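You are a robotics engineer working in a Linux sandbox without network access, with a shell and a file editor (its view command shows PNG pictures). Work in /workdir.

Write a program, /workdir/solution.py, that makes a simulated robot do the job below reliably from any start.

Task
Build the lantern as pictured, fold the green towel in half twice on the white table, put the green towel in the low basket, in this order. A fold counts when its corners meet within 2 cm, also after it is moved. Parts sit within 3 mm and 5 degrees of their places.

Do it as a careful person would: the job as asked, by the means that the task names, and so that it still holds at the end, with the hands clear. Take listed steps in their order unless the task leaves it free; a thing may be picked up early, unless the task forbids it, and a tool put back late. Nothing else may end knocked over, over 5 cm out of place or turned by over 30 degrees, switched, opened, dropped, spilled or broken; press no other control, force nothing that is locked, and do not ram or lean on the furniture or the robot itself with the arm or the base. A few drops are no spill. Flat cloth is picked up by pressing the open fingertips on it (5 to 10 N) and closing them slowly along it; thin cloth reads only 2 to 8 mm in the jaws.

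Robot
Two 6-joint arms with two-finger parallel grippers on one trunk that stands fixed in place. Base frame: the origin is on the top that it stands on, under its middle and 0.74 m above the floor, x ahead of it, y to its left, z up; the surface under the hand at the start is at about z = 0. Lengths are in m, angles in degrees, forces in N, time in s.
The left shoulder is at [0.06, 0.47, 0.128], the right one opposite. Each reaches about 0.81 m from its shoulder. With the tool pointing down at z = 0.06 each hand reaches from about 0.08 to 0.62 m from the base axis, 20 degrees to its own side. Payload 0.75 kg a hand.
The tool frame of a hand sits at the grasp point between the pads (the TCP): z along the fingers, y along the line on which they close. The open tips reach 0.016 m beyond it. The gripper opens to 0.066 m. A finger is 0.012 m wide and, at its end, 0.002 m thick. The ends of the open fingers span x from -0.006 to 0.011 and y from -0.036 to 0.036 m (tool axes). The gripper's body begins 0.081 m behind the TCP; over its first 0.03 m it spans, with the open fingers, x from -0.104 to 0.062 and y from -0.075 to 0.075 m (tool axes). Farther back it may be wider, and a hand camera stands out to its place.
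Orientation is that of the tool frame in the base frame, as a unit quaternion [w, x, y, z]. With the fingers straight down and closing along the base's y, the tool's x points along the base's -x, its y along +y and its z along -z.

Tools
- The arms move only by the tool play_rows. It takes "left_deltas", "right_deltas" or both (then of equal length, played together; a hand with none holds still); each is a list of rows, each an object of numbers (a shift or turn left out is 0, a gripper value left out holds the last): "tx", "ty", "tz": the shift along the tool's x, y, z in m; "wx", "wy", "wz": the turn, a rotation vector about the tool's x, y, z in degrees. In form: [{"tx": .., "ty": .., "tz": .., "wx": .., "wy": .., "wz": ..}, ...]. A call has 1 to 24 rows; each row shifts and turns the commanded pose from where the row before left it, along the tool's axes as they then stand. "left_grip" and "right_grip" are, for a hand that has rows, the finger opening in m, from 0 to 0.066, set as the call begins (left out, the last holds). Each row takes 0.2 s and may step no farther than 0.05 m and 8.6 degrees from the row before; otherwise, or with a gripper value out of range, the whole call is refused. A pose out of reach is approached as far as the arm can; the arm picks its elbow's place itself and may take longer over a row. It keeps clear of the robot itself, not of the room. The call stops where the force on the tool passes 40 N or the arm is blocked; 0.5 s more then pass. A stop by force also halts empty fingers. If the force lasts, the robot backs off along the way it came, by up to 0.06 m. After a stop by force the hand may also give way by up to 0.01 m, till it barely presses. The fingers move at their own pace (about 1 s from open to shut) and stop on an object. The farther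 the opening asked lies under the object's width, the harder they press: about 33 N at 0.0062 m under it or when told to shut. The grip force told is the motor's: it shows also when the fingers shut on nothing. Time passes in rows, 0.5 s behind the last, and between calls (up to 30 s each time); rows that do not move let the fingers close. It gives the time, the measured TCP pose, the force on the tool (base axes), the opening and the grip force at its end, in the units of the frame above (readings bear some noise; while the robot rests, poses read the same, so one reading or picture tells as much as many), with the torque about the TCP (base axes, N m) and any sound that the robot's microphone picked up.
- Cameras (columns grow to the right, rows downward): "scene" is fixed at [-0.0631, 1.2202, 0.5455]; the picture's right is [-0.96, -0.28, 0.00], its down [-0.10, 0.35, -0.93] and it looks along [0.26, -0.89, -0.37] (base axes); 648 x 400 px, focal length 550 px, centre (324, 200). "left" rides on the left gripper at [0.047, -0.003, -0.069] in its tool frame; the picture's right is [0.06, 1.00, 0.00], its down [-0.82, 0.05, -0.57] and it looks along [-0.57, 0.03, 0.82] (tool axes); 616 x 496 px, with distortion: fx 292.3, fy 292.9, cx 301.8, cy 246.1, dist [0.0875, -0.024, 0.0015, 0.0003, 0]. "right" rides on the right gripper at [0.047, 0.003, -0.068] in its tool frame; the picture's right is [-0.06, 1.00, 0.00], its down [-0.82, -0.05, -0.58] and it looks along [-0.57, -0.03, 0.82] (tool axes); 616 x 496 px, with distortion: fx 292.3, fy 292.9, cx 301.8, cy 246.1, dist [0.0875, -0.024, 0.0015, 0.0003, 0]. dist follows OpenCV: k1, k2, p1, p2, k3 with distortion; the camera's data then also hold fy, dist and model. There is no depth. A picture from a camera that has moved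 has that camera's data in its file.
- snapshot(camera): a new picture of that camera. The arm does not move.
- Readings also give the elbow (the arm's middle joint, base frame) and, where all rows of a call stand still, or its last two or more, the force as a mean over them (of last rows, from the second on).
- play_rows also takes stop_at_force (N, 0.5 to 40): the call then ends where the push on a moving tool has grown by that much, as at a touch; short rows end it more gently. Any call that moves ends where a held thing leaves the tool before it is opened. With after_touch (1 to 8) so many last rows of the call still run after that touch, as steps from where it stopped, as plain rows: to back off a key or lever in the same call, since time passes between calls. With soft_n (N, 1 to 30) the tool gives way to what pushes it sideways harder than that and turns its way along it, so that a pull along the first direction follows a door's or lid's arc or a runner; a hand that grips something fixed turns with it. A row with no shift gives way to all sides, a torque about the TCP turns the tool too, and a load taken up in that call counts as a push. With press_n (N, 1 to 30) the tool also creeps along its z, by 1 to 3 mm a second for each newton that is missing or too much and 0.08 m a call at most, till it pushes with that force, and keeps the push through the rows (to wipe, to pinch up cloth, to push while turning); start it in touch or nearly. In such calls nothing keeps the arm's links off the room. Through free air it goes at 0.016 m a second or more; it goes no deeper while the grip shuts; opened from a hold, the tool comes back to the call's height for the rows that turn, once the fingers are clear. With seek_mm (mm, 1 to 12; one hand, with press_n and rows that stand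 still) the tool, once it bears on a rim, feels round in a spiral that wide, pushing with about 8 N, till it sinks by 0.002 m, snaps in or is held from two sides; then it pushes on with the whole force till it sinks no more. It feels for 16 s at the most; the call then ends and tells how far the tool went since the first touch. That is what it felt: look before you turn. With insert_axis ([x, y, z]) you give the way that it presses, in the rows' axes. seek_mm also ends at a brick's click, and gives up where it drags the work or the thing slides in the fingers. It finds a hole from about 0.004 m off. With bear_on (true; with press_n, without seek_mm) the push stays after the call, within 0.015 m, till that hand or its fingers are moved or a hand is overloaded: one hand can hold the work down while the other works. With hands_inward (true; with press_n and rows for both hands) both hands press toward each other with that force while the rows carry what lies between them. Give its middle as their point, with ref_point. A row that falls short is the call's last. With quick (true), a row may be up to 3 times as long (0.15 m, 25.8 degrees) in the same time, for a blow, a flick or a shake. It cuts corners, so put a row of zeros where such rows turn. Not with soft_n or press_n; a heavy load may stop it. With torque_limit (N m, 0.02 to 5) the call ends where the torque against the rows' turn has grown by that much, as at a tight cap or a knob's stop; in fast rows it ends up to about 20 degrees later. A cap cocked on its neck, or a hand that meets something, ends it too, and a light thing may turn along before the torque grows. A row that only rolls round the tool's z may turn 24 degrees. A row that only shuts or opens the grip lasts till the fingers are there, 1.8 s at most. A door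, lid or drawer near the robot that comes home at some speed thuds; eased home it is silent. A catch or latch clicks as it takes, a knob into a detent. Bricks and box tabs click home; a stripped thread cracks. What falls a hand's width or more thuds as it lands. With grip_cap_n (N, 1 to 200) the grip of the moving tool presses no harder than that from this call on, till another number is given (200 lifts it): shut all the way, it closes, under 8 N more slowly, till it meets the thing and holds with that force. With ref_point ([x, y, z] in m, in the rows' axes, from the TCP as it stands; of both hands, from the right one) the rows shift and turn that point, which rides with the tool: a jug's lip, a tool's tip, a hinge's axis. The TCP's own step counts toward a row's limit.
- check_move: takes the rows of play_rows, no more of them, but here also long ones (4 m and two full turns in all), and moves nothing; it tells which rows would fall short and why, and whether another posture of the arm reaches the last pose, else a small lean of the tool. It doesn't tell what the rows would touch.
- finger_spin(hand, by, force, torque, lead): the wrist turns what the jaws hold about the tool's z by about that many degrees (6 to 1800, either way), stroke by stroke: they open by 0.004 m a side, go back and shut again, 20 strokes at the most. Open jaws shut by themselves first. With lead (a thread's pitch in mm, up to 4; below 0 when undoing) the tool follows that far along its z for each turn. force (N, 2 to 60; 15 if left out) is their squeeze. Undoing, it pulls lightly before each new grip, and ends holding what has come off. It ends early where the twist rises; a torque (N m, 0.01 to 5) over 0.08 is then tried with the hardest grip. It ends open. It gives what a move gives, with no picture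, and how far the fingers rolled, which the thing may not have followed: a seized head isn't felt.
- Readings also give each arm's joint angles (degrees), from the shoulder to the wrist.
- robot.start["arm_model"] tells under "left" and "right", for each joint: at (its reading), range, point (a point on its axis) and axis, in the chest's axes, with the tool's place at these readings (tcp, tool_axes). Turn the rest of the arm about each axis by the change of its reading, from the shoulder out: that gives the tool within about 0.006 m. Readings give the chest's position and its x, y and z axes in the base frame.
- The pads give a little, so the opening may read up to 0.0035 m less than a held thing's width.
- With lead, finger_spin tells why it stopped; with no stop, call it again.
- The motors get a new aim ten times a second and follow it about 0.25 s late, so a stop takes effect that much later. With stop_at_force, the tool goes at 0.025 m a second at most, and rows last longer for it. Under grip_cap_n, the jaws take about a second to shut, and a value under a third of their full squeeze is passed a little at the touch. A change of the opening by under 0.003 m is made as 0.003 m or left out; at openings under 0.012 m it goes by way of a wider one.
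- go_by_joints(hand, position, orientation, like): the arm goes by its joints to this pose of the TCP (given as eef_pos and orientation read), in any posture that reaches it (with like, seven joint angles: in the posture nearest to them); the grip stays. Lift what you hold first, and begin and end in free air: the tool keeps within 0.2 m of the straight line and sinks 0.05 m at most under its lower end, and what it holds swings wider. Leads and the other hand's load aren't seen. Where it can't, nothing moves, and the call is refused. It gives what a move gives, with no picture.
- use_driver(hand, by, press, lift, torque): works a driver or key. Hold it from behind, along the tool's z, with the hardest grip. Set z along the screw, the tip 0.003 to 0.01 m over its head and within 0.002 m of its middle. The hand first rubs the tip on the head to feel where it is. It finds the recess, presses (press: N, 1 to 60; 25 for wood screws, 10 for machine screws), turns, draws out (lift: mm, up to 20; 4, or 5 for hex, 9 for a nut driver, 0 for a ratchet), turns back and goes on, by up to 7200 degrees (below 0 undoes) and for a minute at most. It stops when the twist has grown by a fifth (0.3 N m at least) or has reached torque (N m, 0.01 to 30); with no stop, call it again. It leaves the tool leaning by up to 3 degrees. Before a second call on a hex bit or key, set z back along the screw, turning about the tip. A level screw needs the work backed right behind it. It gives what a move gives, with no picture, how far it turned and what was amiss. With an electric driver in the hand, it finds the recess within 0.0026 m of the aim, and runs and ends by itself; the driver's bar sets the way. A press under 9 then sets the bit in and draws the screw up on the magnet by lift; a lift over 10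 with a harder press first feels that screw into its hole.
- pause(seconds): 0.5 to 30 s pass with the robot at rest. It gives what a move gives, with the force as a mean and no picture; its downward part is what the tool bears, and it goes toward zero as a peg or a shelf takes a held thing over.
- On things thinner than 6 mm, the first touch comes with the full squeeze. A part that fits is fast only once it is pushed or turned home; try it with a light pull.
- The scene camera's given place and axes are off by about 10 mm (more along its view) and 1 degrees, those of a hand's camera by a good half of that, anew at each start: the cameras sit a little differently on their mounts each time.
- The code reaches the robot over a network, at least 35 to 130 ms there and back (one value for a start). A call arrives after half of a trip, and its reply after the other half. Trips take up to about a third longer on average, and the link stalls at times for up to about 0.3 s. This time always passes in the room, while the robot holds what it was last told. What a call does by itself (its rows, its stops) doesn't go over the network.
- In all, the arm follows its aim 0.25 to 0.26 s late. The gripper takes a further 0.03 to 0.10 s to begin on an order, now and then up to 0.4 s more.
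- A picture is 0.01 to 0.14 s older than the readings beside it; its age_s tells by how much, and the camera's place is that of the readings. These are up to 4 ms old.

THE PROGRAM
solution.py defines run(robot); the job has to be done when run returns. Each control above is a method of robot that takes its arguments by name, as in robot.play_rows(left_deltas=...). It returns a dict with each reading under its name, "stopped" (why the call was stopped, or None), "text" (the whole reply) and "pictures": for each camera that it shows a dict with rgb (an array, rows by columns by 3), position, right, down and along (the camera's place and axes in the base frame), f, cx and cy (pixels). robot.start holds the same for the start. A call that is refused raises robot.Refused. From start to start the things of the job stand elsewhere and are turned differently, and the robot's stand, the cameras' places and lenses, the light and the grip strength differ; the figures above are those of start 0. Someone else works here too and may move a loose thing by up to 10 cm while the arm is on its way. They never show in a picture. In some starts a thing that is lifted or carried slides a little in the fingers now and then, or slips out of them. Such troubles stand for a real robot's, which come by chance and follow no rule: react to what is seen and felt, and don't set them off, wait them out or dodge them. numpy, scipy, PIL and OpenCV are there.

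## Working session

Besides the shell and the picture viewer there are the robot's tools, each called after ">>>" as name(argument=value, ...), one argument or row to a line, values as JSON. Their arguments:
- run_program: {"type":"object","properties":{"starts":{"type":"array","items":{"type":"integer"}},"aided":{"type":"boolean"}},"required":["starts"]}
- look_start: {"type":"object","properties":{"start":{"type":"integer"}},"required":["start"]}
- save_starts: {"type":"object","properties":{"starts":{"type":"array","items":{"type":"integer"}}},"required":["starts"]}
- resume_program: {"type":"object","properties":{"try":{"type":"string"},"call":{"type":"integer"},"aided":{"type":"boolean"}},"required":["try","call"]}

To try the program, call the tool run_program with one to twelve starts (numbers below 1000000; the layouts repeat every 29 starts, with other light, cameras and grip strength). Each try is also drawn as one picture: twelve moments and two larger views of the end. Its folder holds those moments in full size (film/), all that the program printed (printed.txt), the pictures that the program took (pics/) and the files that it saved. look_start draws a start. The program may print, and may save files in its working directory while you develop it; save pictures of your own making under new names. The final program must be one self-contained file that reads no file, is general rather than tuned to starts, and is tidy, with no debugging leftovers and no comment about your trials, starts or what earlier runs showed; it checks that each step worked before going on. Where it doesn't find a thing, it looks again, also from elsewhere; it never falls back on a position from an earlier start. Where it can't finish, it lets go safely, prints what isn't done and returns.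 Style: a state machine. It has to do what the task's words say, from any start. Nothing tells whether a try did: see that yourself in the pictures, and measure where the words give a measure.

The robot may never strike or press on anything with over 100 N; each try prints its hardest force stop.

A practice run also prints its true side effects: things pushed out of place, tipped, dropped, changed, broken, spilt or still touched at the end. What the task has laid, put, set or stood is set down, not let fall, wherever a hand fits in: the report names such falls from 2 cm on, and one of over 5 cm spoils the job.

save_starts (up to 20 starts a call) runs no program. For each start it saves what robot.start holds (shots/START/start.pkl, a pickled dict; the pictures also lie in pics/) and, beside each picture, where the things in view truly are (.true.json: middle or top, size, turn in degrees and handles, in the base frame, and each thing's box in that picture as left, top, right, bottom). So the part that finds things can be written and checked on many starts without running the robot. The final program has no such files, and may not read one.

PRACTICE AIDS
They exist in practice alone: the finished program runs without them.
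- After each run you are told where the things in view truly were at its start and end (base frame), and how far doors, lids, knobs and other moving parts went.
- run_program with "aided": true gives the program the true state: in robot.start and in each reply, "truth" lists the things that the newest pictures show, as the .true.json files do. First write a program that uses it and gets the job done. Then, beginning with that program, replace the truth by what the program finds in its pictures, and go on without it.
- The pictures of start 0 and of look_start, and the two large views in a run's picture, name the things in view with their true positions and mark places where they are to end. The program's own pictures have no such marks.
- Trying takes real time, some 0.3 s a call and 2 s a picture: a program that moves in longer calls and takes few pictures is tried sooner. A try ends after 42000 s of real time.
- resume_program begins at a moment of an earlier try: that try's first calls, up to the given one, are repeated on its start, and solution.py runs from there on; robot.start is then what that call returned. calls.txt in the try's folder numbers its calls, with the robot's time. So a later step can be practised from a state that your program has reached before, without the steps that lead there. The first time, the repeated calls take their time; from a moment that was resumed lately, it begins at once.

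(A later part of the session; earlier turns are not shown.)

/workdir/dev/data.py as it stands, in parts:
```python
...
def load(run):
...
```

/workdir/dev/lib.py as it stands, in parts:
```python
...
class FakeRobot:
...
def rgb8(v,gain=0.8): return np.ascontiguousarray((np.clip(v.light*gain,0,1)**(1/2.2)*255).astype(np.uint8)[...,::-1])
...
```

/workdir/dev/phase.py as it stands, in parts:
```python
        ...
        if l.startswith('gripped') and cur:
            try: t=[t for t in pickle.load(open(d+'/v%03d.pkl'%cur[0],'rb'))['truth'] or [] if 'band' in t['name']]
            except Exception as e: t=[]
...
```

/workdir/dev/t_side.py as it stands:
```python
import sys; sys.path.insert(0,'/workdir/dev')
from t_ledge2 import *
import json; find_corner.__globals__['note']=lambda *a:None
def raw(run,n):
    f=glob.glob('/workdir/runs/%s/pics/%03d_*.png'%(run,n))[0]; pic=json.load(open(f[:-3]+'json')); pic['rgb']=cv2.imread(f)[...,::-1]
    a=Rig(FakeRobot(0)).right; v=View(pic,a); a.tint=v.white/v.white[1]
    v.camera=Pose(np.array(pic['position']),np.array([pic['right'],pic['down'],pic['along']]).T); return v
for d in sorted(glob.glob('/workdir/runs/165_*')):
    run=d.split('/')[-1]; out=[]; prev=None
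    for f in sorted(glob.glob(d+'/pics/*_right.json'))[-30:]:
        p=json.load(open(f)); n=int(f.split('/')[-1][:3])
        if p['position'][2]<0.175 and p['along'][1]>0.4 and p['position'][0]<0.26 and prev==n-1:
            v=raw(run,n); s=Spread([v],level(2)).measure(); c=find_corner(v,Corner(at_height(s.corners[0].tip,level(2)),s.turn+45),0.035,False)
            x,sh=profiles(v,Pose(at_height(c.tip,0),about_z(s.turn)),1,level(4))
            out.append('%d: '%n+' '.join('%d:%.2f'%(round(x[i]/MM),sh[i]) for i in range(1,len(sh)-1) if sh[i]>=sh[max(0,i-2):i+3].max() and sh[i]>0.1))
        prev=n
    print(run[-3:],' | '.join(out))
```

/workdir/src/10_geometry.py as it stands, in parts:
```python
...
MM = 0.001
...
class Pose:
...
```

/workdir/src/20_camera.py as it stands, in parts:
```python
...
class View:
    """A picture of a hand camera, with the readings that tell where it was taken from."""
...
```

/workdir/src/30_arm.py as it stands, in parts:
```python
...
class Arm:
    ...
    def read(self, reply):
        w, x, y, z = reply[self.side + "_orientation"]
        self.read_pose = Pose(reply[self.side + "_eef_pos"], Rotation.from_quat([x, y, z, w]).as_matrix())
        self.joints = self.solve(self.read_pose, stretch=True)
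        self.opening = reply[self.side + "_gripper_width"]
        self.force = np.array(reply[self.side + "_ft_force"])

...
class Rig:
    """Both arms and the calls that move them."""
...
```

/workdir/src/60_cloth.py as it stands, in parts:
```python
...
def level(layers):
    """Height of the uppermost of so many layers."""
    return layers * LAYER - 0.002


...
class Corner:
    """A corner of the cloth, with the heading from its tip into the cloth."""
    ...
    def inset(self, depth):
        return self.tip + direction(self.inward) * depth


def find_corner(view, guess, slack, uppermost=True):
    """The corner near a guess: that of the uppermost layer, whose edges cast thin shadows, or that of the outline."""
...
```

View /workdir/runs/177_start336/film.png

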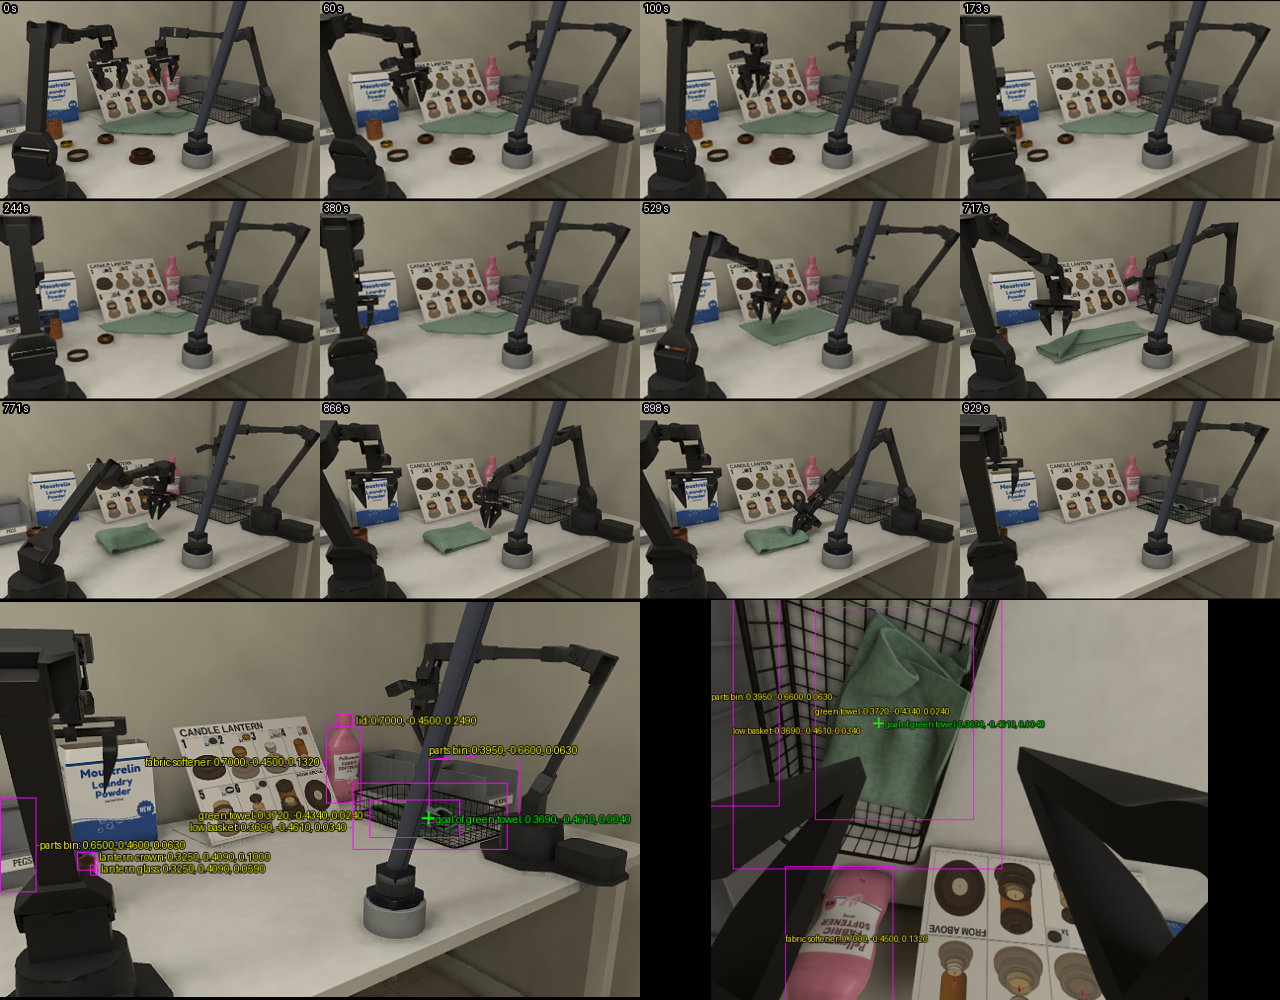

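```bash
cd /workdir && sed -n 1,75p src/60_cloth.py; sed -n 108,230p src/60_cloth.py
```

```text
# ---------------------------------------------------------------- finding the towel and the basket

LAYER = 0.005                              # what each layer of the towel adds to its height


def level(layers):
    """Height of the uppermost of so many layers."""
    return layers * LAYER - 0.002


def cloth_from_above(view, chart, z):
    """On a chart: how much each place looks like the towel, its brightness, and where the view shows it."""
    light, valid = view.from_above(chart, z)
    light = light * view.white / view.white[1] / view.arm.tint + 0.002
    green = np.log(light[..., 1] / light[..., 0]) + 0.5 * np.log(light[..., 1] / light[..., 2])
    return np.float32(np.clip((green - 0.15) / 0.25, 0, 1)), np.float32(np.log(light[..., 1] + 0.01)), np.float32(valid)


def slid(image, cells):
    """The image as it is so many cells farther on."""
    return cv2.warpAffine(image, np.float32([[1, 0, -cells[1]], [0, 1, -cells[0]]]), image.shape[::-1])


def line_mean(image, along, start, end):
    """The mean of an image along a line from each of its cells."""
    half = int(max(abs(start), abs(end))) + 1
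    kernel = np.zeros((2 * half + 1, 2 * half + 1), np.float32)
    np.add.at(kernel, tuple(np.int32(np.round(half + np.outer(along[:2], np.linspace(start, end, 200))))), 1 / 200)
    return cv2.filter2D(image, -1, kernel, borderType=cv2.BORDER_CONSTANT)


class Corner:
    """A corner of the cloth, with the heading from its tip into the cloth."""

    def __init__(self, tip, inward):
        self.tip, self.inward = np.array(tip, float), inward

    def inset(self, depth):
        return self.tip + direction(self.inward) * depth


def find_corner(view, guess, slack, uppermost=True):
    """The corner near a guess: that of the uppermost layer, whose edges cast thin shadows, or that of the outline."""
    step, side_length = MM, 0.06
    chart = Chart(guess.tip - slack - side_length - 0.02, guess.tip + slack + side_length + 0.02, step)
    green, bright, valid = cloth_from_above(view, chart, guess.tip[2])
    scores, headings = [], []
    for side in (1, -1):
        angles, rays = guess.inward + side * 45 + np.arange(-24, 25, 3), []
        for angle in angles:
            along, out = direction(angle), direction(angle + side * 90) * MM / step
            greens, brights = (line_mean(image, along, -0.004 / step, 0.004 / step) for image in (green, bright))
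            inside, outside = slid(greens, -2.5 * out), slid(greens, 2.5 * out)
            edge = inside - outside
            if uppermost:
                shadow = slid(brights, 2 * out)
                depth = np.minimum(slid(brights, -2 * out), slid(brights, 11 * out) + 0.02) - shadow
                edge = 0.6 * edge + inside * outside * depth / (np.abs(depth) + 0.08)
            shown = np.float32(slid(valid, -6 * out) + slid(valid, 11 * out) > 1.99)
            total, count = (line_mean(np.float32(image), along, 0.003 / step, side_length / step) for image in (edge * shown, shown))
            rays.append(total / (count + 0.15) * 1.15 - 0.003 * abs(angle - angles.mean()))
        scores.append(np.max(rays, axis=0))
        headings.append(angles[np.argmax(rays, axis=0)])
    away = np.linalg.norm(chart.points(guess.tip[2]) - guess.tip, axis=2) / slack
    merit = np.where((away < 1) & (valid > 0), scores[0] + scores[1] + 0.5 * np.minimum(*scores) - 0.15 * away, -1)
    cell = np.unravel_index(merit.argmax(), merit.shape)
    score = min(scores[0][cell], scores[1][cell])
    note("corner", chart.place(cell) / MM, headings[0][cell], headings[1][cell], "%.2f %.2f" % (scores[0][cell], scores[1][cell]))
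    if merit[cell] < 0 or score < 0.38:
        return None
    return Corner(at_height(chart.place(cell), guess.tip[2]), (headings[0][cell] + headings[1][cell]) / 2)


    def measure(self):
        """Finds the corners, the middle, the heading of the sides that run away from the robot, and the size."""
        self.corners = self.four_sides(self.z)
        for corner in self.corners:
            outermost = self.rim[(self.rim @ direction(corner.inward)[:2]).argmin()]
            if self.flap(corner) is None and length(outermost - corner.tip[:2]) < 0.035:
                corner.tip = at_height(outermost, self.z) - direction(corner.inward) * 0.003
        a, b, c, d = (at_height(corner.tip, 0) for corner in self.corners)
        self.middle, self.turn = (a + b + c + d) / 4, heading(b + c - a - d + np.cross(c + d - a - b, UP))
        self.depth, self.width = length(b + c - a - d) / 2, length(c + d - a - b) / 2
        return self

    def leading_spot(self, way, margin):
        """The place on the towel that lies foremost when it slides this way, a margin inside its rim."""
        inside = cv2.distanceTransform(self.mask, cv2.DIST_L2, 5) * self.chart.step
        spots = self.middle + unit(way) * np.arange(0, 0.3, 0.005)[:, None]
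        return spots[np.flatnonzero(np.r_[True, self.chart.lookup(inside, spots)[1:] >= margin]).max()]

    def four_sides(self, z):
        """The corners in turn: near right, far right, far left, near left."""
        tangents = np.roll(self.rim, -6, 0) - np.roll(self.rim, 6, 0)
        facing = np.degrees(np.arctan2(tangents[:, 1], tangents[:, 0])) - 90
        turn = max(range(-44, 46), key=lambda t: np.exp(-(((facing - t + 45) % 90 - 45) / 8) ** 2).sum() * (1 - abs(t) / 200))
        sides = []
        for nominal in turn + np.array([180, 270, 0, 90]):
            lines = []
            for angle in nominal + np.arange(-18, 19):
                normal = direction(angle)[:2]
                offsets = self.rim[np.abs(wrapped(facing - angle)) < 25] @ normal
                support = (np.abs(offsets - offsets[:, None]) < 0.003).sum(1)
                lines += [(support.max(), angle, offsets[support == support.max()].mean())] if len(offsets) else []
            if not lines:
                raise Trouble("the towel's outline has no four sides")
            sides.append(max(lines)[1:])
        return [Corner(at_height(np.linalg.solve([direction(a)[:2], direction(b)[:2]], [s, t]), z), a + wrapped(b - a) / 2 + 180)
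                for (a, s), (b, t) in zip(sides, sides[1:] + sides[:1])]

    def flap(self, corner):
        """Where a corner should lie that has been turned over onto the towel; None if it lies out flat."""
        nearest = self.rim[np.linalg.norm(self.rim - corner.tip[:2], axis=1).argmin()]
        if length(nearest - corner.tip[:2]) < 0.025:
            return None
        crease = self.rim[np.linalg.norm(self.rim - nearest, axis=1) < 0.7 * length(nearest - corner.tip[:2])]
        normal = at_height(np.linalg.svd(crease - crease.mean(0), full_matrices=False)[2][1], 0)
        depth = (at_height(crease.mean(0), 0) - corner.tip) @ normal
        tip = corner.tip + normal * 2 * depth
        return Corner(at_height(tip, level(2)), 2 * heading(normal) + 180 - corner.inward)


class Basket:
    """The low wire basket: the middle of its floor and the heading of its long sides."""

    LENGTH, WIDTH, HEIGHT = 0.368, 0.188, 0.068    # of its rim
    FLOOR = 0.005

    def __init__(self, middle, turn):
        self.frame, self.middle, self.turn = Pose(middle, about_z(turn)), middle, turn

    def clearance(self, points):
        beyond = np.abs(self.frame.inward(points)) - [self.LENGTH / 2, self.WIDTH / 2, self.HEIGHT]
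        return np.where(beyond.max(1) > 0, np.linalg.norm(np.maximum(beyond, 0), axis=1), beyond.max(1)).min()

    def overstep(self, points):
        """How far beyond its walls those of the points lie that are lower than its rim."""
        beyond = np.abs(self.frame.inward(points)) - [self.LENGTH / 2, self.WIDTH / 2, self.HEIGHT]
        return beyond[beyond[:, 2] < 0.003, :2].max()


def find_basket(views, near, sides_needed, turns=np.arange(-90, 90, 1.5)):
    """The basket near a place, by the dark wire of its rim; None unless so many of its sides show."""
    chart = Chart(near - 0.42, near + 0.42, 0.003)
    wire, seen = np.zeros((2, *chart.shape), np.float32)
    for view in views:
        light, valid = view.from_above(chart, Basket.HEIGHT)
        bright = np.log(light[..., 1] + 0.02)
        valid = cv2.erode(np.uint8(valid & ~(cv2.morphologyEx(np.uint8(is_green(light)), cv2.MORPH_OPEN, disc(3)) > 0)), disc(2))
        wire += valid * np.clip(cv2.morphologyEx(bright, cv2.MORPH_BLACKHAT, disc(3)), 0, 1.2) * np.clip(1.5 - 5 * light[..., 1], 0, 1)
        seen += valid
    shown = np.float32(seen > 0)
    wire = blurred(wire / np.maximum(seen, 1), 0.6)
    best = (0.0, None, None)
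    for turn in turns:
        sides = []
        for angle, long, apart in ((turn, Basket.LENGTH, Basket.WIDTH), (turn + 90, Basket.WIDTH, Basket.LENGTH)):
            half, out = (long / 2 - 0.015) / chart.step, direction(angle + 90) / chart.step
            total, count = (line_mean(image, direction(angle), -half, half) for image in (wire, shown))
            line = total / (count + 0.1)
            sides += [slid(line, out * way * apart / 2) - 0.5 * slid(line, out * way * (apart / 2 + 0.009)) for way in (1, -1)]
        merit = np.mean(sides, axis=0) + np.sort(sides, axis=0)[-sides_needed]
        if merit.max() > best[0]:
            cell = np.unravel_index(merit.argmax(), merit.shape)
            best = (merit.max(), Basket(at_height(chart.place(cell), 0), turn), sorted(side[cell] for side in sides))
    note("basket", best[1] and best[1].middle / MM, best[1] and best[1].turn, np.array(best[2] or [0]) * 100)
    return best[1] if best[1] and best[2][-sides_needed] > 0.3 else None
```

```bash
cd /workdir && for r in runs/175* runs/176*; do echo -n "$(basename $r) "; awk '/== find_basket/{f=1} /== look_at/{f=0} /== lay_in/{f=2} /^basket/{if(f==1)l=$0; if(f==2){if(l)printf "%s ==>",l; l=""; printf " %s",$0}}' $r/notes.txt | sed 's/  */ /g; s/basket//g; s/ 0\.\]/]/g; s/\.[0-9]*//g'; echo; done; grep -l "corners do not meet" runs/*/printed.txt
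```

```text
175_start290  [ 377 -453] 1 [52 59 72 79] ==>  [ 377 -444] 0 [ 0 59 72 81]  [ 377 -453] 1 [51 56 62 81]
175_start295  [ 383 -359] 1 [67 78 82 82] ==>  [ 380 -350] -0 [-0 59 74 83]  [ 383 -356] 2 [47 55 59 75 ]
175_start299  [ 389 -453] -2 [36 48 64 65] ==>  [ 386 -426] -11 [24 24 28 42]  [ 386 -465] -5 [32 45 59 66]
175_start311  [ 395 -456] 3 [55 60 68 90] ==>  [ 395 -411] 1 [19 24 44 63]  [ 398 -456] 3 [52 65 73 87]
175_start323  [ 452 -465] -1 [60 70 74 86] ==>  [ 452 -459] -1 [ 0 61 66 73]  [ 455 -447] -6 [35 35 35 59]
175_start326  [ 401 -453] 0 [59 71 74 85] ==>  [ 413 -429] -7 [23 23 28 33]  [ 407 -453] 1 [56 59 63 79]
175_start327  [ 461 -447] 3 [70 76 88 89] ==>  [ 461 -438] 4 [ 0 64 65 82]  [ 461 -444] 4 [-0 50 65 82]  [ 461 -447] 3 [57 63 65 84]
175_start329  [ 368 -254] 1 [63 69 76 79] ==>  [ 368 -248] 0 [-0 59 76 84]  [ 368 -257] 1 [45 49 55 84]
175_start331  [ 377 -453] 2 [59 80 90 90] ==>  [ 377 -444] 2 [ 0 53 63 85]  [ 377 -453] 2 [56 57 57 84]
175_start332  [ 389 -456] -1 [66 67 77 95] ==>  [ 389 -429] 6 [23 25 40 41]  [ 389 -453] 0 [44 55 59 89 ]
175_start340  [ 392 -453] 2 [61 70 73 95] ==>  [ 395 -447] 2 [-0 68 75 82]  [ 395 -441] 2 [15 21 67 79]  [ 395 -453] 2 [50 57 65 69]
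175_start352  [ 455 -465] -1 [59 64 72 90] ==>  [ 455 -459] -3 [14 42 62 82]  [ 452 -465] -1 [49 64 65 73]
176_start334  [ 410 -462] 0 [73 87 89 90 ] ==>  [ 407 -450] 0 [ 0 62 70 83]  [ 407 -462] 0 [57 63 72 83]
176_start335  [ 365 -459] 3 [44 70 74 76] ==>  [ 368 -450] 3 [ 0 41 76 77]  [ 368 -441] 6 [15 27 27 71]  [ 368 -459] 3 [33 56 63 79]
176_start336 
176_start337  [ 386 -363] -1 [68 69 79 81] ==>  [ 386 -351] -1 [ 0 65 71 87]  [ 386 -342] -5 [23 34 44 49]  [ 386 -363] -1 [56 58 64 77]
176_start338  [ 371 -257] -3 [66 79 81 91] ==>  [ 374 -248] -3 [-0 72 76 77]  [ 371 -260] -3 [51 57 58 83]
176_start339  [ 398 -465] -1 [63 64 73 79 ] ==>  [ 398 -453] -3 [-0 72 73 75]  [ 398 -450] -3 [23 28 73 74]  [ 398 -459] -3 [38 38 71 81]
176_start341  [ 386 -468] 0 [53 81 85 93] ==>  [ 386 -459] 0 [-0 52 70 87]  [ 383 -447] -6 [23 32 44 56]  [ 386 -468] 0 [56 57 64 77]
176_start342  [ 377 -459] -2 [64 70 79 94] ==>  [ 377 -447] 0 [ 0 47 73 82]  [ 377 -444] -1 [17 26 44 73 ]  [ 377 -459] -2 [21 55 56 82]
176_start343  [ 383 -468] -1 [67 79 81 85] ==>  [ 383 -465] 0 [15 54 54 71]  [ 383 -465] 0 [13 36 54 75]  [ 383 -465] 0 [13 40 60 70]
176_start344  [ 380 -456] -2 [69 79 80 95 ] ==>  [ 380 -447] -2 [-0 54 75 81]  [ 380 -456] -2 [52 55 57 79]
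176_start345  [ 356 -251] 0 [79 85 88 99] ==>  [ 356 -242] 0 [-0 63 77 90]  [ 356 -251] 0 [71 74 84 90]
176_start346  [ 374 -459] -1 [60 62 72 92] ==>  [ 374 -450] 0 [ 0 41 73 87]  [ 374 -441] -4 [23 44 46 52]  [ 377 -459] 0 [57 57 64 68]
runs/076_start131/printed.txt
runs/076_start133/printed.txt
runs/076_start134/printed.txt
runs/076_start136/printed.txt
runs/076_start137/printed.txt
runs/086_start171/printed.txt
runs/090_start173/printed.txt
runs/090_start176/printed.txt
runs/090_start183/printed.txt
runs/106_start212/printed.txt
runs/165_start308/printed.txt
runs/176_start336/printed.txt
```

```bash
cd /workdir && cat dev/t_pick.py | head -30; ls dev | tr '\n' ' '; sed -n 1,25p dev/lib.py 2>/dev/null
```

```text
# the towel's state before each pick-up, from the pictures of tidy runs
src=open('/workdir/dev/t_side.py').read().split('for d in sorted')[0]; exec(src)
def picks(d):
    fs=sorted(glob.glob(d+'/pics/*t.json')); ns=[int(f.split('/')[-1][:3]) for f in fs]; seq=''; out=[]
    first=max(i for i,f in enumerate(fs) if 'left' in f and json.load(open(f))['position'][2]<0.2)
    for i in range(first+1,len(fs)-1):
        p=json.load(open(fs[i])); n=ns[i]; acts=ns[i+1]>n+8
        if p['position'][2]>0.29 and acts: seq+='s'
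        elif p['position'][2]<0.175 and p['along'][1]>-0.4 and acts:
            if ns[i-1]==n-1: seq+='E' if p['along'][0]>0.45 else 'S'
            else: seq+='P%d '%n; out.append(n)
    return seq,out
if __name__=='__main__':
    for d in sorted(sum([glob.glob('/workdir/runs/%s_*'%a) for a in sys.argv[1:]],[])): print(d[-3:],picks(d)[0],end='| ')
70_orderA.py 90_orderA.py all.sh base0.py bs.py cal1.py cal2.py cal3.py cal4.py cal5.py cal6.py carry.py cloth_lib.py common.py crops.py cy.py cyc.py cyc2.py cyc3.py cyc4.py cyc5.py cyc6.py cyc7.py data.py e1.py e10.py e2.py e3.py e4.py e5.py e6.py e7.py e8.py e9.py exp_band.py exp_cloth1.py exp_cloth2.py exp_cloth3.py exp_cloth4.py exp_cloth5.py exp_cloth6.py exp_cloth7.py exp_cloth8.py exp_fine.py exp_fric.py exp_l1.py exp_step.py exp_tv.py f1.py f2.py f2a.py f2all.py f2stat.py flaps.py flapx.py from031.py gm.py hooks.py hs.py kin0.py left_behind.py lib.py lt.py m.sh meas.py montage.py mosaic.py moved.py n.sh note.py old_60.py old_70.py p_band.py p_drag.py p_ly.py p_s2.py p_s3.py p_sl2.py pm.py pp.sh r068.py relay.py sc.py sc1.py scs.py show.py side.py st.py t.sh t_basket.py t_cal.py t_cal2.py t_chart.py t_cloth.py t_col.py t_cup.py t_f2.py t_hold.py t_hold2.py t_hold3.py t_hold4.py t_lay.py t_lean.py t_ledge.py t_ledge2.py t_ledge3.py t_left.py t_left2.py t_ly.py t_p2.py t_parts.py t_pick.py t_reach2.py t_reach3.py t_rims.py t_roll.py t_side.py t_survey.py t_sweep.py t_tea.py t_tea2.py t_weave.py t_zoom.py tails.py tb.py td.py truth.py tt.py tug.py tugb.py tw.py unused.py v.py vc.py vis0.py vv.py vz.py x.py x1.py xb.py """Loads src/* as a module-like namespace for offline work."""
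import glob,pickle,sys,numpy as np
for _f in sorted(glob.glob('/workdir/src/*.py')):
    exec(compile(open(_f).read(),_f,'exec'),globals())
np.set_printoptions(precision=2,suppress=True,linewidth=200)
class FakeRobot:
    def __init__(s,n): s.start=pickle.load(open(f'/workdir/shots/{n%29}/start.pkl','rb'))
def rgb8(v,gain=0.8): return np.ascontiguousarray((np.clip(v.light*gain,0,1)**(1/2.2)*255).astype(np.uint8)[...,::-1])
def overlay(v,items,others=None,zoom=3,size=None):
    """items: [(shape,pose)] -> rotated crop round the first"""
    im=cv2.resize(rgb8(v),None,fx=zoom,fy=zoom,interpolation=cv2.INTER_CUBIC); box=None
    for sh,p in items:
        o=Outline(v,sh,p,{k:q for k,q in (others or {}).items() if k is not sh}); ok=v.shows(o.pixels)
        for q,k in zip(o.pixels,ok): cv2.circle(im,tuple(np.int32((q+0.5)*zoom*8-4)),8,(0,255,0) if k else (255,0,0),-1,cv2.LINE_AA,3)
        if box is None: box=(o.pixels.min(0)+o.pixels.max(0))/2; half=size or max(60,int(np.ptp(o.pixels,axis=0).max()*0.65))
    c=cv2.getRectSubPix(im,(2*half*zoom,2*half*zoom),tuple(map(float,box*zoom)))
    return cv2.resize(cv2.rotate(c,cv2.ROTATE_180),(400,400),interpolation=cv2.INTER_AREA)
def tiles(ims,cols=4,name='/workdir/out/m.png'):
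    ims=list(ims); ims+=[np.zeros_like(ims[0])]*(-len(ims)%cols)
    cv2.imwrite(name,np.vstack([np.hstack(ims[i:i+cols]) for i in range(0,len(ims),cols)]))
```

```bash
cd /workdir && head -22 dev/t_hold.py; grep -n -A12 "== check_fold call 440" runs/177_start336/notes.txt
```

```text
# the hold of the second fold, and the corner as inspected after it
exec(open('/workdir/dev/t_side.py').read().split('for d in sorted')[0])
def holds(d):
    fs=sorted(glob.glob(d+'/pics/*t.json')); ns=[int(f.split('/')[-1][:3]) for f in fs]
    last=max(i for i,f in enumerate(fs) if 'left' in f and json.load(open(f))['position'][2]<0.225)
    for i in range(last-1,0,-1):
        p=json.load(open(fs[i]))
        if 'left' in fs[i] and ns[i]-ns[i-1]>8 and p['position'][2]>0.2 and json.load(open(fs[i-1]))['position'][2]<0.2: return ns[i-1],ns[i],ns[last]
if __name__=='__main__':
    ims=[]
    for a in sys.argv[2:]:
        d=glob.glob('/workdir/runs/%s'%a.replace('_','_start'))[0]; e,h,c=holds(d)
        for n,box in ((h,np.s_[60:496,130:480]),):
            im=cv2.rotate(cv2.imread(d+'/pics/%03d_left.png'%n),cv2.ROTATE_180); im=np.uint8(np.clip(im*(235/np.percentile(im,95)),0,255))[box]
            im=cv2.resize(im,None,fx=0.75,fy=0.75,interpolation=cv2.INTER_AREA); cv2.putText(im,'%s %d'%(a[-3:],n),(4,16),0,0.55,(0,255,255),1); ims.append(im)
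    cols=int(sys.argv[1]); ims+=[ims[0]*0]*(-len(ims)%cols); cv2.imwrite('/workdir/out/m.png',np.vstack([np.hstack(ims[i:i+cols]) for i in range(0,len(ims),cols)]))
20:== check_fold call 440 real 132
21-# 6
22-corner [ 195.9 -171.2] 457.0 367.0 0.70 0.81
23-corner [ 195.9 -171.2] 457.0 364.0 0.98 0.98
24-misfit right [0. 0.] [0. 0.]
25-# 7
26-corner [179.7 268. ] 364.0 274.0 0.62 0.59
27-corner [180.7 267. ] 364.0 274.0 0.88 1.00
28-misfit left [-1.  1.] [-1.  1.]
29-== fold_twice call 445 real 140
30-# 8
31-corner [180.7 267. ] 364.0 274.0 0.92 1.00
32-pinch left nod 0 off -4.1 touch 4.9 a 44.4 side 50.6 [ 0.4 -1.4  6. ]
```

```bash
cd /workdir && sed -n '1,/for d in sorted/p' dev/t_side.py; cat dev/t_left.py | head -20
```

```text
import sys; sys.path.insert(0,'/workdir/dev')
from t_ledge2 import *
import json; find_corner.__globals__['note']=lambda *a:None
def raw(run,n):
    f=glob.glob('/workdir/runs/%s/pics/%03d_*.png'%(run,n))[0]; pic=json.load(open(f[:-3]+'json')); pic['rgb']=cv2.imread(f)[...,::-1]
    a=Rig(FakeRobot(0)).right; v=View(pic,a); a.tint=v.white/v.white[1]
    v.camera=Pose(np.array(pic['position']),np.array([pic['right'],pic['down'],pic['along']]).T); return v
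for d in sorted(glob.glob('/workdir/runs/165_*')):
exec(open('/workdir/dev/t_pick.py').read().split("if __name__")[0])
def lifts(*runs):
    for d in sorted(sum([glob.glob('/workdir/runs/%s*'%a) for a in runs],[])):
        run=d.split('/')[-1]; ns=[int(f.split('/')[-1][:3]) for f in sorted(glob.glob(d+'/pics/*t.json'))]
        for n in picks(d)[1]:
            m=ns[ns.index(n)+1]; w=raw(run,m)
            if not 0.17<w.camera.p[2]<0.25: continue
            v=raw(run,n); s=Spread([v],level(2)); yield run,m,at_height(s.rim[(s.rim@[1,1]).argmin()],0),w
if __name__=='__main__':
    ims=[]
    for run,m,tip,w in lifts('165','166','167','155_start298'):
        strip=tip+[0.05,0.043,0]; g,_,val=cloth_from_above(w,Chart(strip-(0.03,0.012,0),strip+(0.03,0.012,0),0.002),level(1)); print(run[-3:],m,'%.2f'%((g*val).sum()/val.sum()),end=' | ')
        if (run[-3:],m) in (('352',414),('329',430),('326',602)) or run[-3:]=='298' and m<620 or run[-3:] in('324','330'):
            im=cv2.imread(glob.glob('/workdir/runs/%s/pics/%03d_*.png'%(run,m))[0]); P=w.camera.inward(strip+np.array([[-.03,-.012,0],[.03,-.012,0],[.03,.012,0],[-.03,.012,0]]))
            cv2.polylines(im,[np.int32(P[:,:2]/P[:,2:]*w.focal+w.centre)],True,(0,0,255),2); im=cv2.resize(cv2.rotate(im,cv2.ROTATE_180),None,fx=0.6,fy=0.6,interpolation=cv2.INTER_AREA); cv2.putText(im,'%s %d'%(run[-3:],m),(4,16),0,0.55,(0,255,255),1); ims.append(im)
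    ims+=[ims[0]*0]*(-len(ims)%3); cv2.imwrite('/workdir/out/m.png',np.vstack([np.hstack(ims[i:i+3]) for i in range(0,len(ims),3)]))
```

```bash
cd /workdir && cat > dev/t_wide.py <<'E'
# the uppermost corner in the check of the first fold, with a wider search
exec(open('/workdir/dev/t_side.py').read().split('for d in sorted')[0])
import re
def vw(d,n):
    k=pickle.load(open(d+'/v%03d.pkl'%n,'rb')); a=getattr(Rig(FakeRobot(0)),k['side'])
    a.joints,a.opening,a.errors,a.mount=k['joints'],k['opening'],k['errors'],Pose(*k['mount']); v=View(k['pic'],a); a.tint=v.white/v.white[1]; return v
if __name__=='__main__':
  for d in sorted(sum([glob.glob('/workdir/runs/%s_*'%a) for a in sys.argv[1:]],[])):
    L=open(d+'/notes.txt').read().split('\n'); out=[]
    for i,l in enumerate(L):
        if l.startswith('spread'): folds=int(l.split()[1])
        if l.startswith('misfit'):
            n=int(L[i-3].split()[1]); f=[float(x) for x in re.findall(r'-?\d+\.\d*',L[i-1])]; v=vw(d,n)
            g=Corner([f[0]*MM,f[1]*MM,level(2*folds)],(f[2]+f[3])/2); r=[]
            for s in (0.035,0.07):
                c=find_corner(v,g,s); r.append(None if c is None else tuple(int(x) for x in ((c.tip-g.tip)[:2]/MM).round()))
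            out.append('%d%s'%(folds,l.split()[1][0])+(' ok' if r[1] and r[0] and np.abs(np.subtract(*r)).max()<3 else ' %s %s'%tuple(r)))
    print(d[-12:],*out,sep=' | ',flush=True)
E
python3 dev/t_wide.py 177 176 175 155
```

```text
155_start283 | 1r ok | 1l ok | 2l ok
155_start286 | 1r ok | 1l ok | 2l ok
155_start290 | 1r ok | 1l ok | 2l ok
155_start291 | 1r ok | 1l ok | 2l ok
155_start292 | 1r ok | 1l ok | 2l ok
155_start293 | 1r ok | 1l ok | 2l ok
155_start294 | 1r ok | 1l ok | 2l ok
155_start295 | 1r ok | 1l ok | 2l ok
155_start296 | 1r ok | 1l ok | 2l ok
155_start297 | 1r ok | 1l ok | 2l ok
155_start298 | 1r ok | 1l ok | 2l ok
155_start299 | 1r ok | 1l ok | 2l ok
175_start290 | 1r ok | 1l ok | 2l ok
175_start295 | 1r ok | 1l ok | 2l ok
175_start299 | 1r ok | 1l ok | 2l ok
175_start311 | 1r ok | 1l ok | 2l ok
175_start323 | 1r ok | 1l ok | 2l ok
175_start326 | 1r ok | 1l ok | 2l ok
175_start327 | 1r ok | 1l ok | 2l ok
175_start329 | 1r ok | 1l ok | 2l ok
175_start331 | 1r ok | 1l ok | 2l ok
175_start332 | 1r ok | 1l ok | 2l ok
175_start340 | 1r ok | 1l ok | 2l ok
175_start352 | 1r ok | 1l ok | 2l (-4, -1) (14, 33)
176_start334 | 1r ok | 1l ok | 2l ok
176_start335 | 1r ok | 1l ok | 2l ok
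176_start336 | 1r ok | 1l ok
176_start337 | 1r ok | 1l ok | 2l ok
176_start338 | 1r ok | 1l ok | 2l ok
176_start339 | 1r ok | 1l ok | 2l ok
176_start341 | 1r ok | 1l ok | 2l ok
176_start342 | 1r ok | 1l ok | 2l ok
176_start343 | 1r ok | 1l ok | 2l ok
176_start344 | 1r ok | 1l ok | 2l ok
176_start345 | 1r ok | 1l ok | 2l ok
176_start346 | 1r ok | 1l ok | 2l ok
177_start336 | 1r ok | 1l ok | 2l ok
```

```bash
cd /workdir && cat > /tmp/a.py <<'E'
exec(open('/workdir/dev/t_wide.py').read().split("if __name__")[0])
d='/workdir/runs/177_start336'
ims=[cv2.resize(cv2.rotate(rgb8(vw(d,n),0.9),cv2.ROTATE_180),None,fx=0.75,fy=0.75,interpolation=cv2.INTER_AREA) for n in (6,7)]
cv2.imwrite('/workdir/out/m.png',np.hstack(ims))
E
python3 /tmp/a.py
```

```text
(no output)
```

View /workdir/out/m.png

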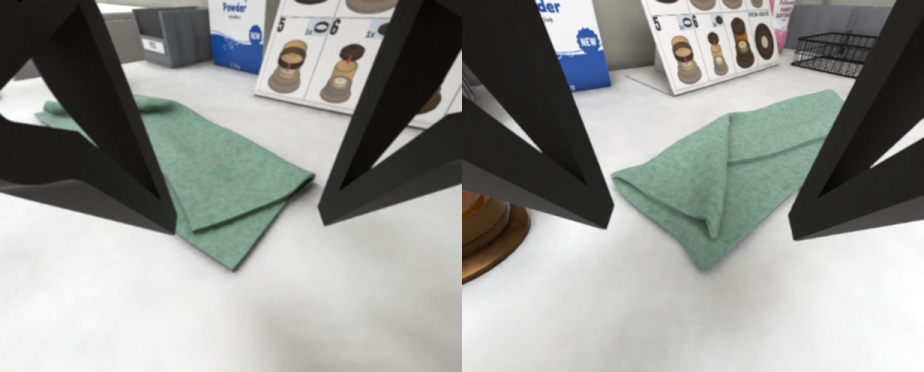

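```bash
cd /workdir && cat > dev/t_f1.py <<'E'
import sys,glob,re,numpy as np
np.set_printoptions(precision=1,suppress=True,linewidth=200); R=[]
for d in sorted(sum([glob.glob('/workdir/runs/%s_*'%a) for a in sys.argv[1:]],[])):
    t=open(d+'/notes.txt').read()
    for b in t.split('\n== ')[1:]:
        if b.startswith('fold_once') and 'TROUBLE' not in b:
            c=np.array([list(map(int,p.split(','))) for p in [l for l in b.split('\n') if l.startswith('TRUTH')][-1].split()[1:5]])
            c0=np.array([list(map(int,p.split(','))) for p in [l for l in b.split('\n') if l.startswith('TRUTH')][0].split()[1:5]])
            w=[float(x) for x in re.search(r'shut (.*)',b).group(1).split()]
            w2=[float(x) for x in re.findall(r'carried .*\] (.*)',b)[-1].split()]
            g=[float(x) for s in re.findall(r'goal \w+ \[(.*)\]',b) for x in s.split()]
            r=np.r_[(c[1]-c[0])[:2],(c[2]-c[3])[:2]]; R.append(r)
            print(d[-3:],r,'w',*w,*w2,'goal',*np.int32(g),'moved',(c[0]-c0[0])[:2],(c[3]-c0[3])[:2])
print(np.mean(R,0),np.std(R,0))
E
python3 dev/t_f1.py 155 175 176 | sed 's/  */ /g'
```

```text
283 [ 1 -12 -5 -12] w 8.3 4.2 3.2 3.8 goal -13 3 -3 -2 moved [-11 3] [-1 -3]
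286 [ 0 -11 -3 -11] w 4.2 4.2 3.8 3.8 goal -10 3 1 -9 moved [-13 1] [ 1 -5]
290 [ -4 -13 -16 -14] w 2.9 4.1 2.9 3.8 goal -17 -2 -1 -5 moved [-17 -2] [ 5 -7]
291 [ 6 -14 -6 -15] w 8.8 4.2 3.2 3.8 goal -12 0 -3 -9 moved [-10 2] [-1 -3]
292 [ 0 -11 -4 -12] w 8.2 4.1 3.4 3.7 goal -18 4 -1 0 moved [-13 2] [ 0 -3]
293 [ -8 -11 -4 -10] w 7.0 4.2 4.2 3.9 goal -7 2 1 -7 moved [-11 1] [ 1 -4]
294 [ -2 -12 -5 -10] w 3.9 4.0 3.8 3.8 goal -6 0 1 -8 moved [-14 2] [ 1 -5]
295 [ -1 -12 -5 -13] w 3.2 6.2 2.9 3.8 goal -13 0 -3 -6 moved [-11 2] [-1 -4]
296 [ 1 -12 -5 -12] w 8.0 4.0 3.2 4.0 goal -18 2 0 0 moved [-13 2] [-1 -4]
297 [-6 -8 -7 -9] w 2.9 4.3 2.6 3.8 goal -8 0 1 -9 moved [-13 0] [ 2 -6]
298 [ -2 -10 -5 -10] w 7.0 6.2 2.7 4.3 goal -8 -1 -3 -3 moved [-8 1] [ 2 -6]
299 [ 3 -11 -9 -11] w 4.1 5.9 3.4 5.5 goal -7 -1 -4 -13 moved [-13 0] [ 3 -5]
290 [ 1 -11 -3 -11] w 7.8 5.5 3.5 5.2 goal -11 0 0 -2 moved [-12 3] [ 0 -3]
295 [ 2 -11 -4 -13] w 7.6 6.2 3.2 5.6 goal -11 1 -5 -8 moved [-7 3] [-1 -1]
299 [ 0 -10 -4 -13] w 8.1 4.1 3.4 3.8 goal -13 4 -2 -9 moved [-9 2] [ 0 -1]
311 [ -2 -14 -11 -15] w 8.1 7.0 3.3 4.1 goal -12 -3 -1 -3 moved [-9 2] [ 0 -3]
323 [-6 -7 -9 -8] w 3.2 4.2 2.9 3.8 goal -14 -2 0 -5 moved [-14 0] [ 3 -5]
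326 [ -1 -12 -13 -16] w 2.7 6.2 2.7 3.9 goal -8 -4 -1 -1 moved [-10 1] [ 2 -3]
327 [ 4 -14 -6 -14] w 7.0 4.2 3.2 3.8 goal -15 1 -3 -6 moved [-13 2] [-1 -4]
329 [ 8 4 24 -36] w 2.9 4.7 2.9 4.0 goal -11 -2 3 -6 moved [-17 2] [ 1 -6]
331 [ 1 -14 -9 -13] w 4.0 4.2 3.8 3.8 goal -12 3 -1 -12 moved [-16 1] [ 2 -6]
332 [ 0 -14 -9 -12] w 3.8 3.8 3.8 3.8 goal -8 -2 0 -10 moved [-15 1] [ 2 -5]
340 [ -2 -10 -5 -11] w 8.0 4.2 3.4 4.2 goal -12 2 -1 -3 moved [-10 2] [ 1 -3]
352 [ -1 -11 -3 -13] w 8.4 4.2 3.4 3.8 goal -13 2 2 -1 moved [-9 2] [-1 -2]
334 [ -3 -10 -8 -11] w 2.7 6.1 2.7 5.8 goal -11 -1 -6 -8 moved [-12 2] [ 0 -3]
335 [ 1 -12 -8 -12] w 7.0 4.7 3.2 4.0 goal -7 0 0 -8 moved [-6 1] [-1 -3]
336 [ 7 -18 -9 -18] w 5.5 4.0 2.7 3.8 goal 1 -2 -4 -10 moved [1 0] [ 0 -7]
337 [ -1 -10 -3 -12] w 8.1 4.0 3.1 4.0 goal -14 1 -3 0 moved [-8 2] [-1 -1]
338 [ 3 -9 4 -8] w 5.5 3.9 2.3 3.5 goal -14 2 4 -4 moved [-15 2] [ 3 -5]
339 [ 6 -14 -9 -12] w 7.5 4.2 3.5 3.7 goal -7 1 -1 -13 moved [-11 2] [ 1 -4]
341 [ 1 -12 -7 -13] w 7.7 4.2 3.2 3.8 goal -14 0 0 -1 moved [-11 2] [ 0 -3]
342 [ -1 -12 -3 -14] w 8.3 4.2 2.8 4.0 goal -15 5 -1 -4 moved [-9 3] [ 0 -2]
343 [ 3 -13 -8 -14] w 7.4 4.1 3.3 3.7 goal -15 3 -1 -5 moved [-11 2] [-1 -3]
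344 [ 0 -11 -5 -12] w 8.2 3.9 3.1 3.9 goal -11 1 3 -4 moved [-11 2] [ 0 -3]
345 [ 8 -18 -8 -16] w 2.6 4.0 2.4 3.7 goal -14 -1 2 -7 moved [-15 0] [ 4 -8]
346 [ 2 -10 -6 -12] w 6.6 4.0 3.3 4.0 goal -20 6 -3 -7 moved [-13 2] [ 1 -3]
[ 0.5 -11.4 -5.4 -13. ] [3.6 3.4 6. 4.4]
```

```bash
cd /workdir && grep -A48 "== fold_once" runs/175_start329/notes.txt | grep -E "^(==|TRUTH|misfit|shut|#)" | sed 's/  */ /g; s/| rel.*top/top/' | cut -c1-150; python3 dev/tb.py 175_start329 | sed 's/[a-z_]* ![^|]*|/!/g'
```

```text
== fold_once call 295 real 617
# 83
# 84
shut 2.9 4.7
TRUTH 201,-13,3 456,0,38 454,441,5 195,447,7 top 38 open 0.95
# 85
# 86
TRUTH 184,-11,3 192,-7,44 220,405,52 196,441,7 top 52 open 0.51
== look_at_towel call 320 real 723
# 87
# 88
# 89
# 90
== check_fold call 330 real 751
# 91
misfit right [0. 2.] [-4.9 -8.2]
# 92
misfit left [ 1. -7.] [ 4.9 -10.3]
== slide_towel call 334 real 758
TRUTH 189,6,3 187,-4,7 199,445,10 203,454,3 top 23 open 0.52
== look_at_towel call 348 real 803
# 93
# 94
# 95
# 96
== fold_twice call 356 real 813
# 97
shut 12.6
329 !F2 p10,6,-1 l-2,3,3 M12 | L11 | S5 |pick w10.1 |
      BASKET p0,5,4 l1,2,13 M13 |tug L16 F8 r14 p0,4,5 l2,3,7 M8 | L9
```

```bash
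cd /workdir && cat > dev/t_wide2.py <<'E'
exec(open('/workdir/dev/t_wide.py').read().split("if __name__")[0])
N=[]; find_corner.__globals__['note']=lambda *a:N.append(a)
for d in sorted(sum([glob.glob('/workdir/runs/%s_*'%a) for a in sys.argv[1:]],[])):
    L=open(d+'/notes.txt').read().split('\n'); out=[]
    for i,l in enumerate(L):
        if l.startswith('spread'): folds=int(l.split()[1])
        if l.startswith('misfit'):
            n=int(L[i-3].split()[1]); f=[float(x) for x in re.findall(r'-?\d+\.\d*',L[i-1])]; v=vw(d,n)
            g=Corner([f[0]*MM,f[1]*MM,level(2*folds)],(f[2]+f[3])/2)
            c=find_corner(v,Corner(g.inset(0.09),g.inward),0.072)
            out.append('%d:%.2f'%(folds,min(map(float,N[-1][-1].split())))+('' if c is None else str(np.int32((c.tip-g.tip)[:2]/MM))))
    print(d[-3:],*out,end=' | ',flush=True)
E
python3 dev/t_wide2.py 177 176 175 155
```

```text
283 1:0.26 1:0.19 2:0.69[ 7 18] | 286 1:0.25 1:0.24 2:0.86[ 4 21] | 290 1:0.22 1:0.23 2:0.87[19 17] | 291 1:0.19 1:0.22 2:0.35 | 292 1:0.20 1:0.24 2:0.42[31 23] | 293 1:0.19 1:0.23 2:0.88[ 4 25] | 294 1:0.22 1:0.24 2:0.81[ 6 21] | 295 1:0.22 1:0.21 2:0.70[89 22] | 296 1:0.22 1:0.25 2:0.60[12 13] | 297 1:0.22 1:0.14 2:0.67[ 2 26] | 298 1:0.26 1:0.19 2:0.72[ 6 19] | 299 1:0.21 1:0.14 2:0.61[13 17] | 290 1:0.20 1:0.21 2:0.17 | 295 1:0.22 1:0.27 2:0.23 | 299 1:0.22 1:0.24 2:0.75[-2 32] | 311 1:0.26 1:0.12 2:0.36 | 323 1:0.25 1:0.21 2:0.84[10 16] | 326 1:0.22 1:0.21 2:0.86[12 13] | 327 1:0.21 1:0.19 2:0.22 | 329 1:0.25 1:0.41[  0 -30] 2:0.14 | 331 1:0.23 1:0.21 2:0.80[10 15] | 332 1:0.23 1:0.24 2:0.09 | 340 1:0.26 1:0.17 2:0.34 | 352 1:0.24 1:0.14 2:0.75[14 32] | 334 1:0.19 1:0.21 2:0.75[ 8 18] | 335 1:0.24 1:0.20 2:0.13 | 336 1:0.22 1:0.20 | 337 1:0.23 1:0.20 2:0.16 | 338 1:0.16 1:0.31 2:0.30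 | 339 1:0.23 1:0.23 2:0.72[24  8] | 341 1:0.24 1:0.23 2:0.42[ 4 28] | 342 1:0.22 1:0.23 2:0.26 | 343 1:0.28 1:0.24 2:0.84[23 17] | 344 1:0.21 1:0.27 2:0.11 | 345 1:0.26 1:0.24 2:0.84[21 20] | 346 1:0.22 1:0.12 2:0.19 | 336 1:0.49[11 41] 1:0.36 2:0.76[ 0 27] | 
```

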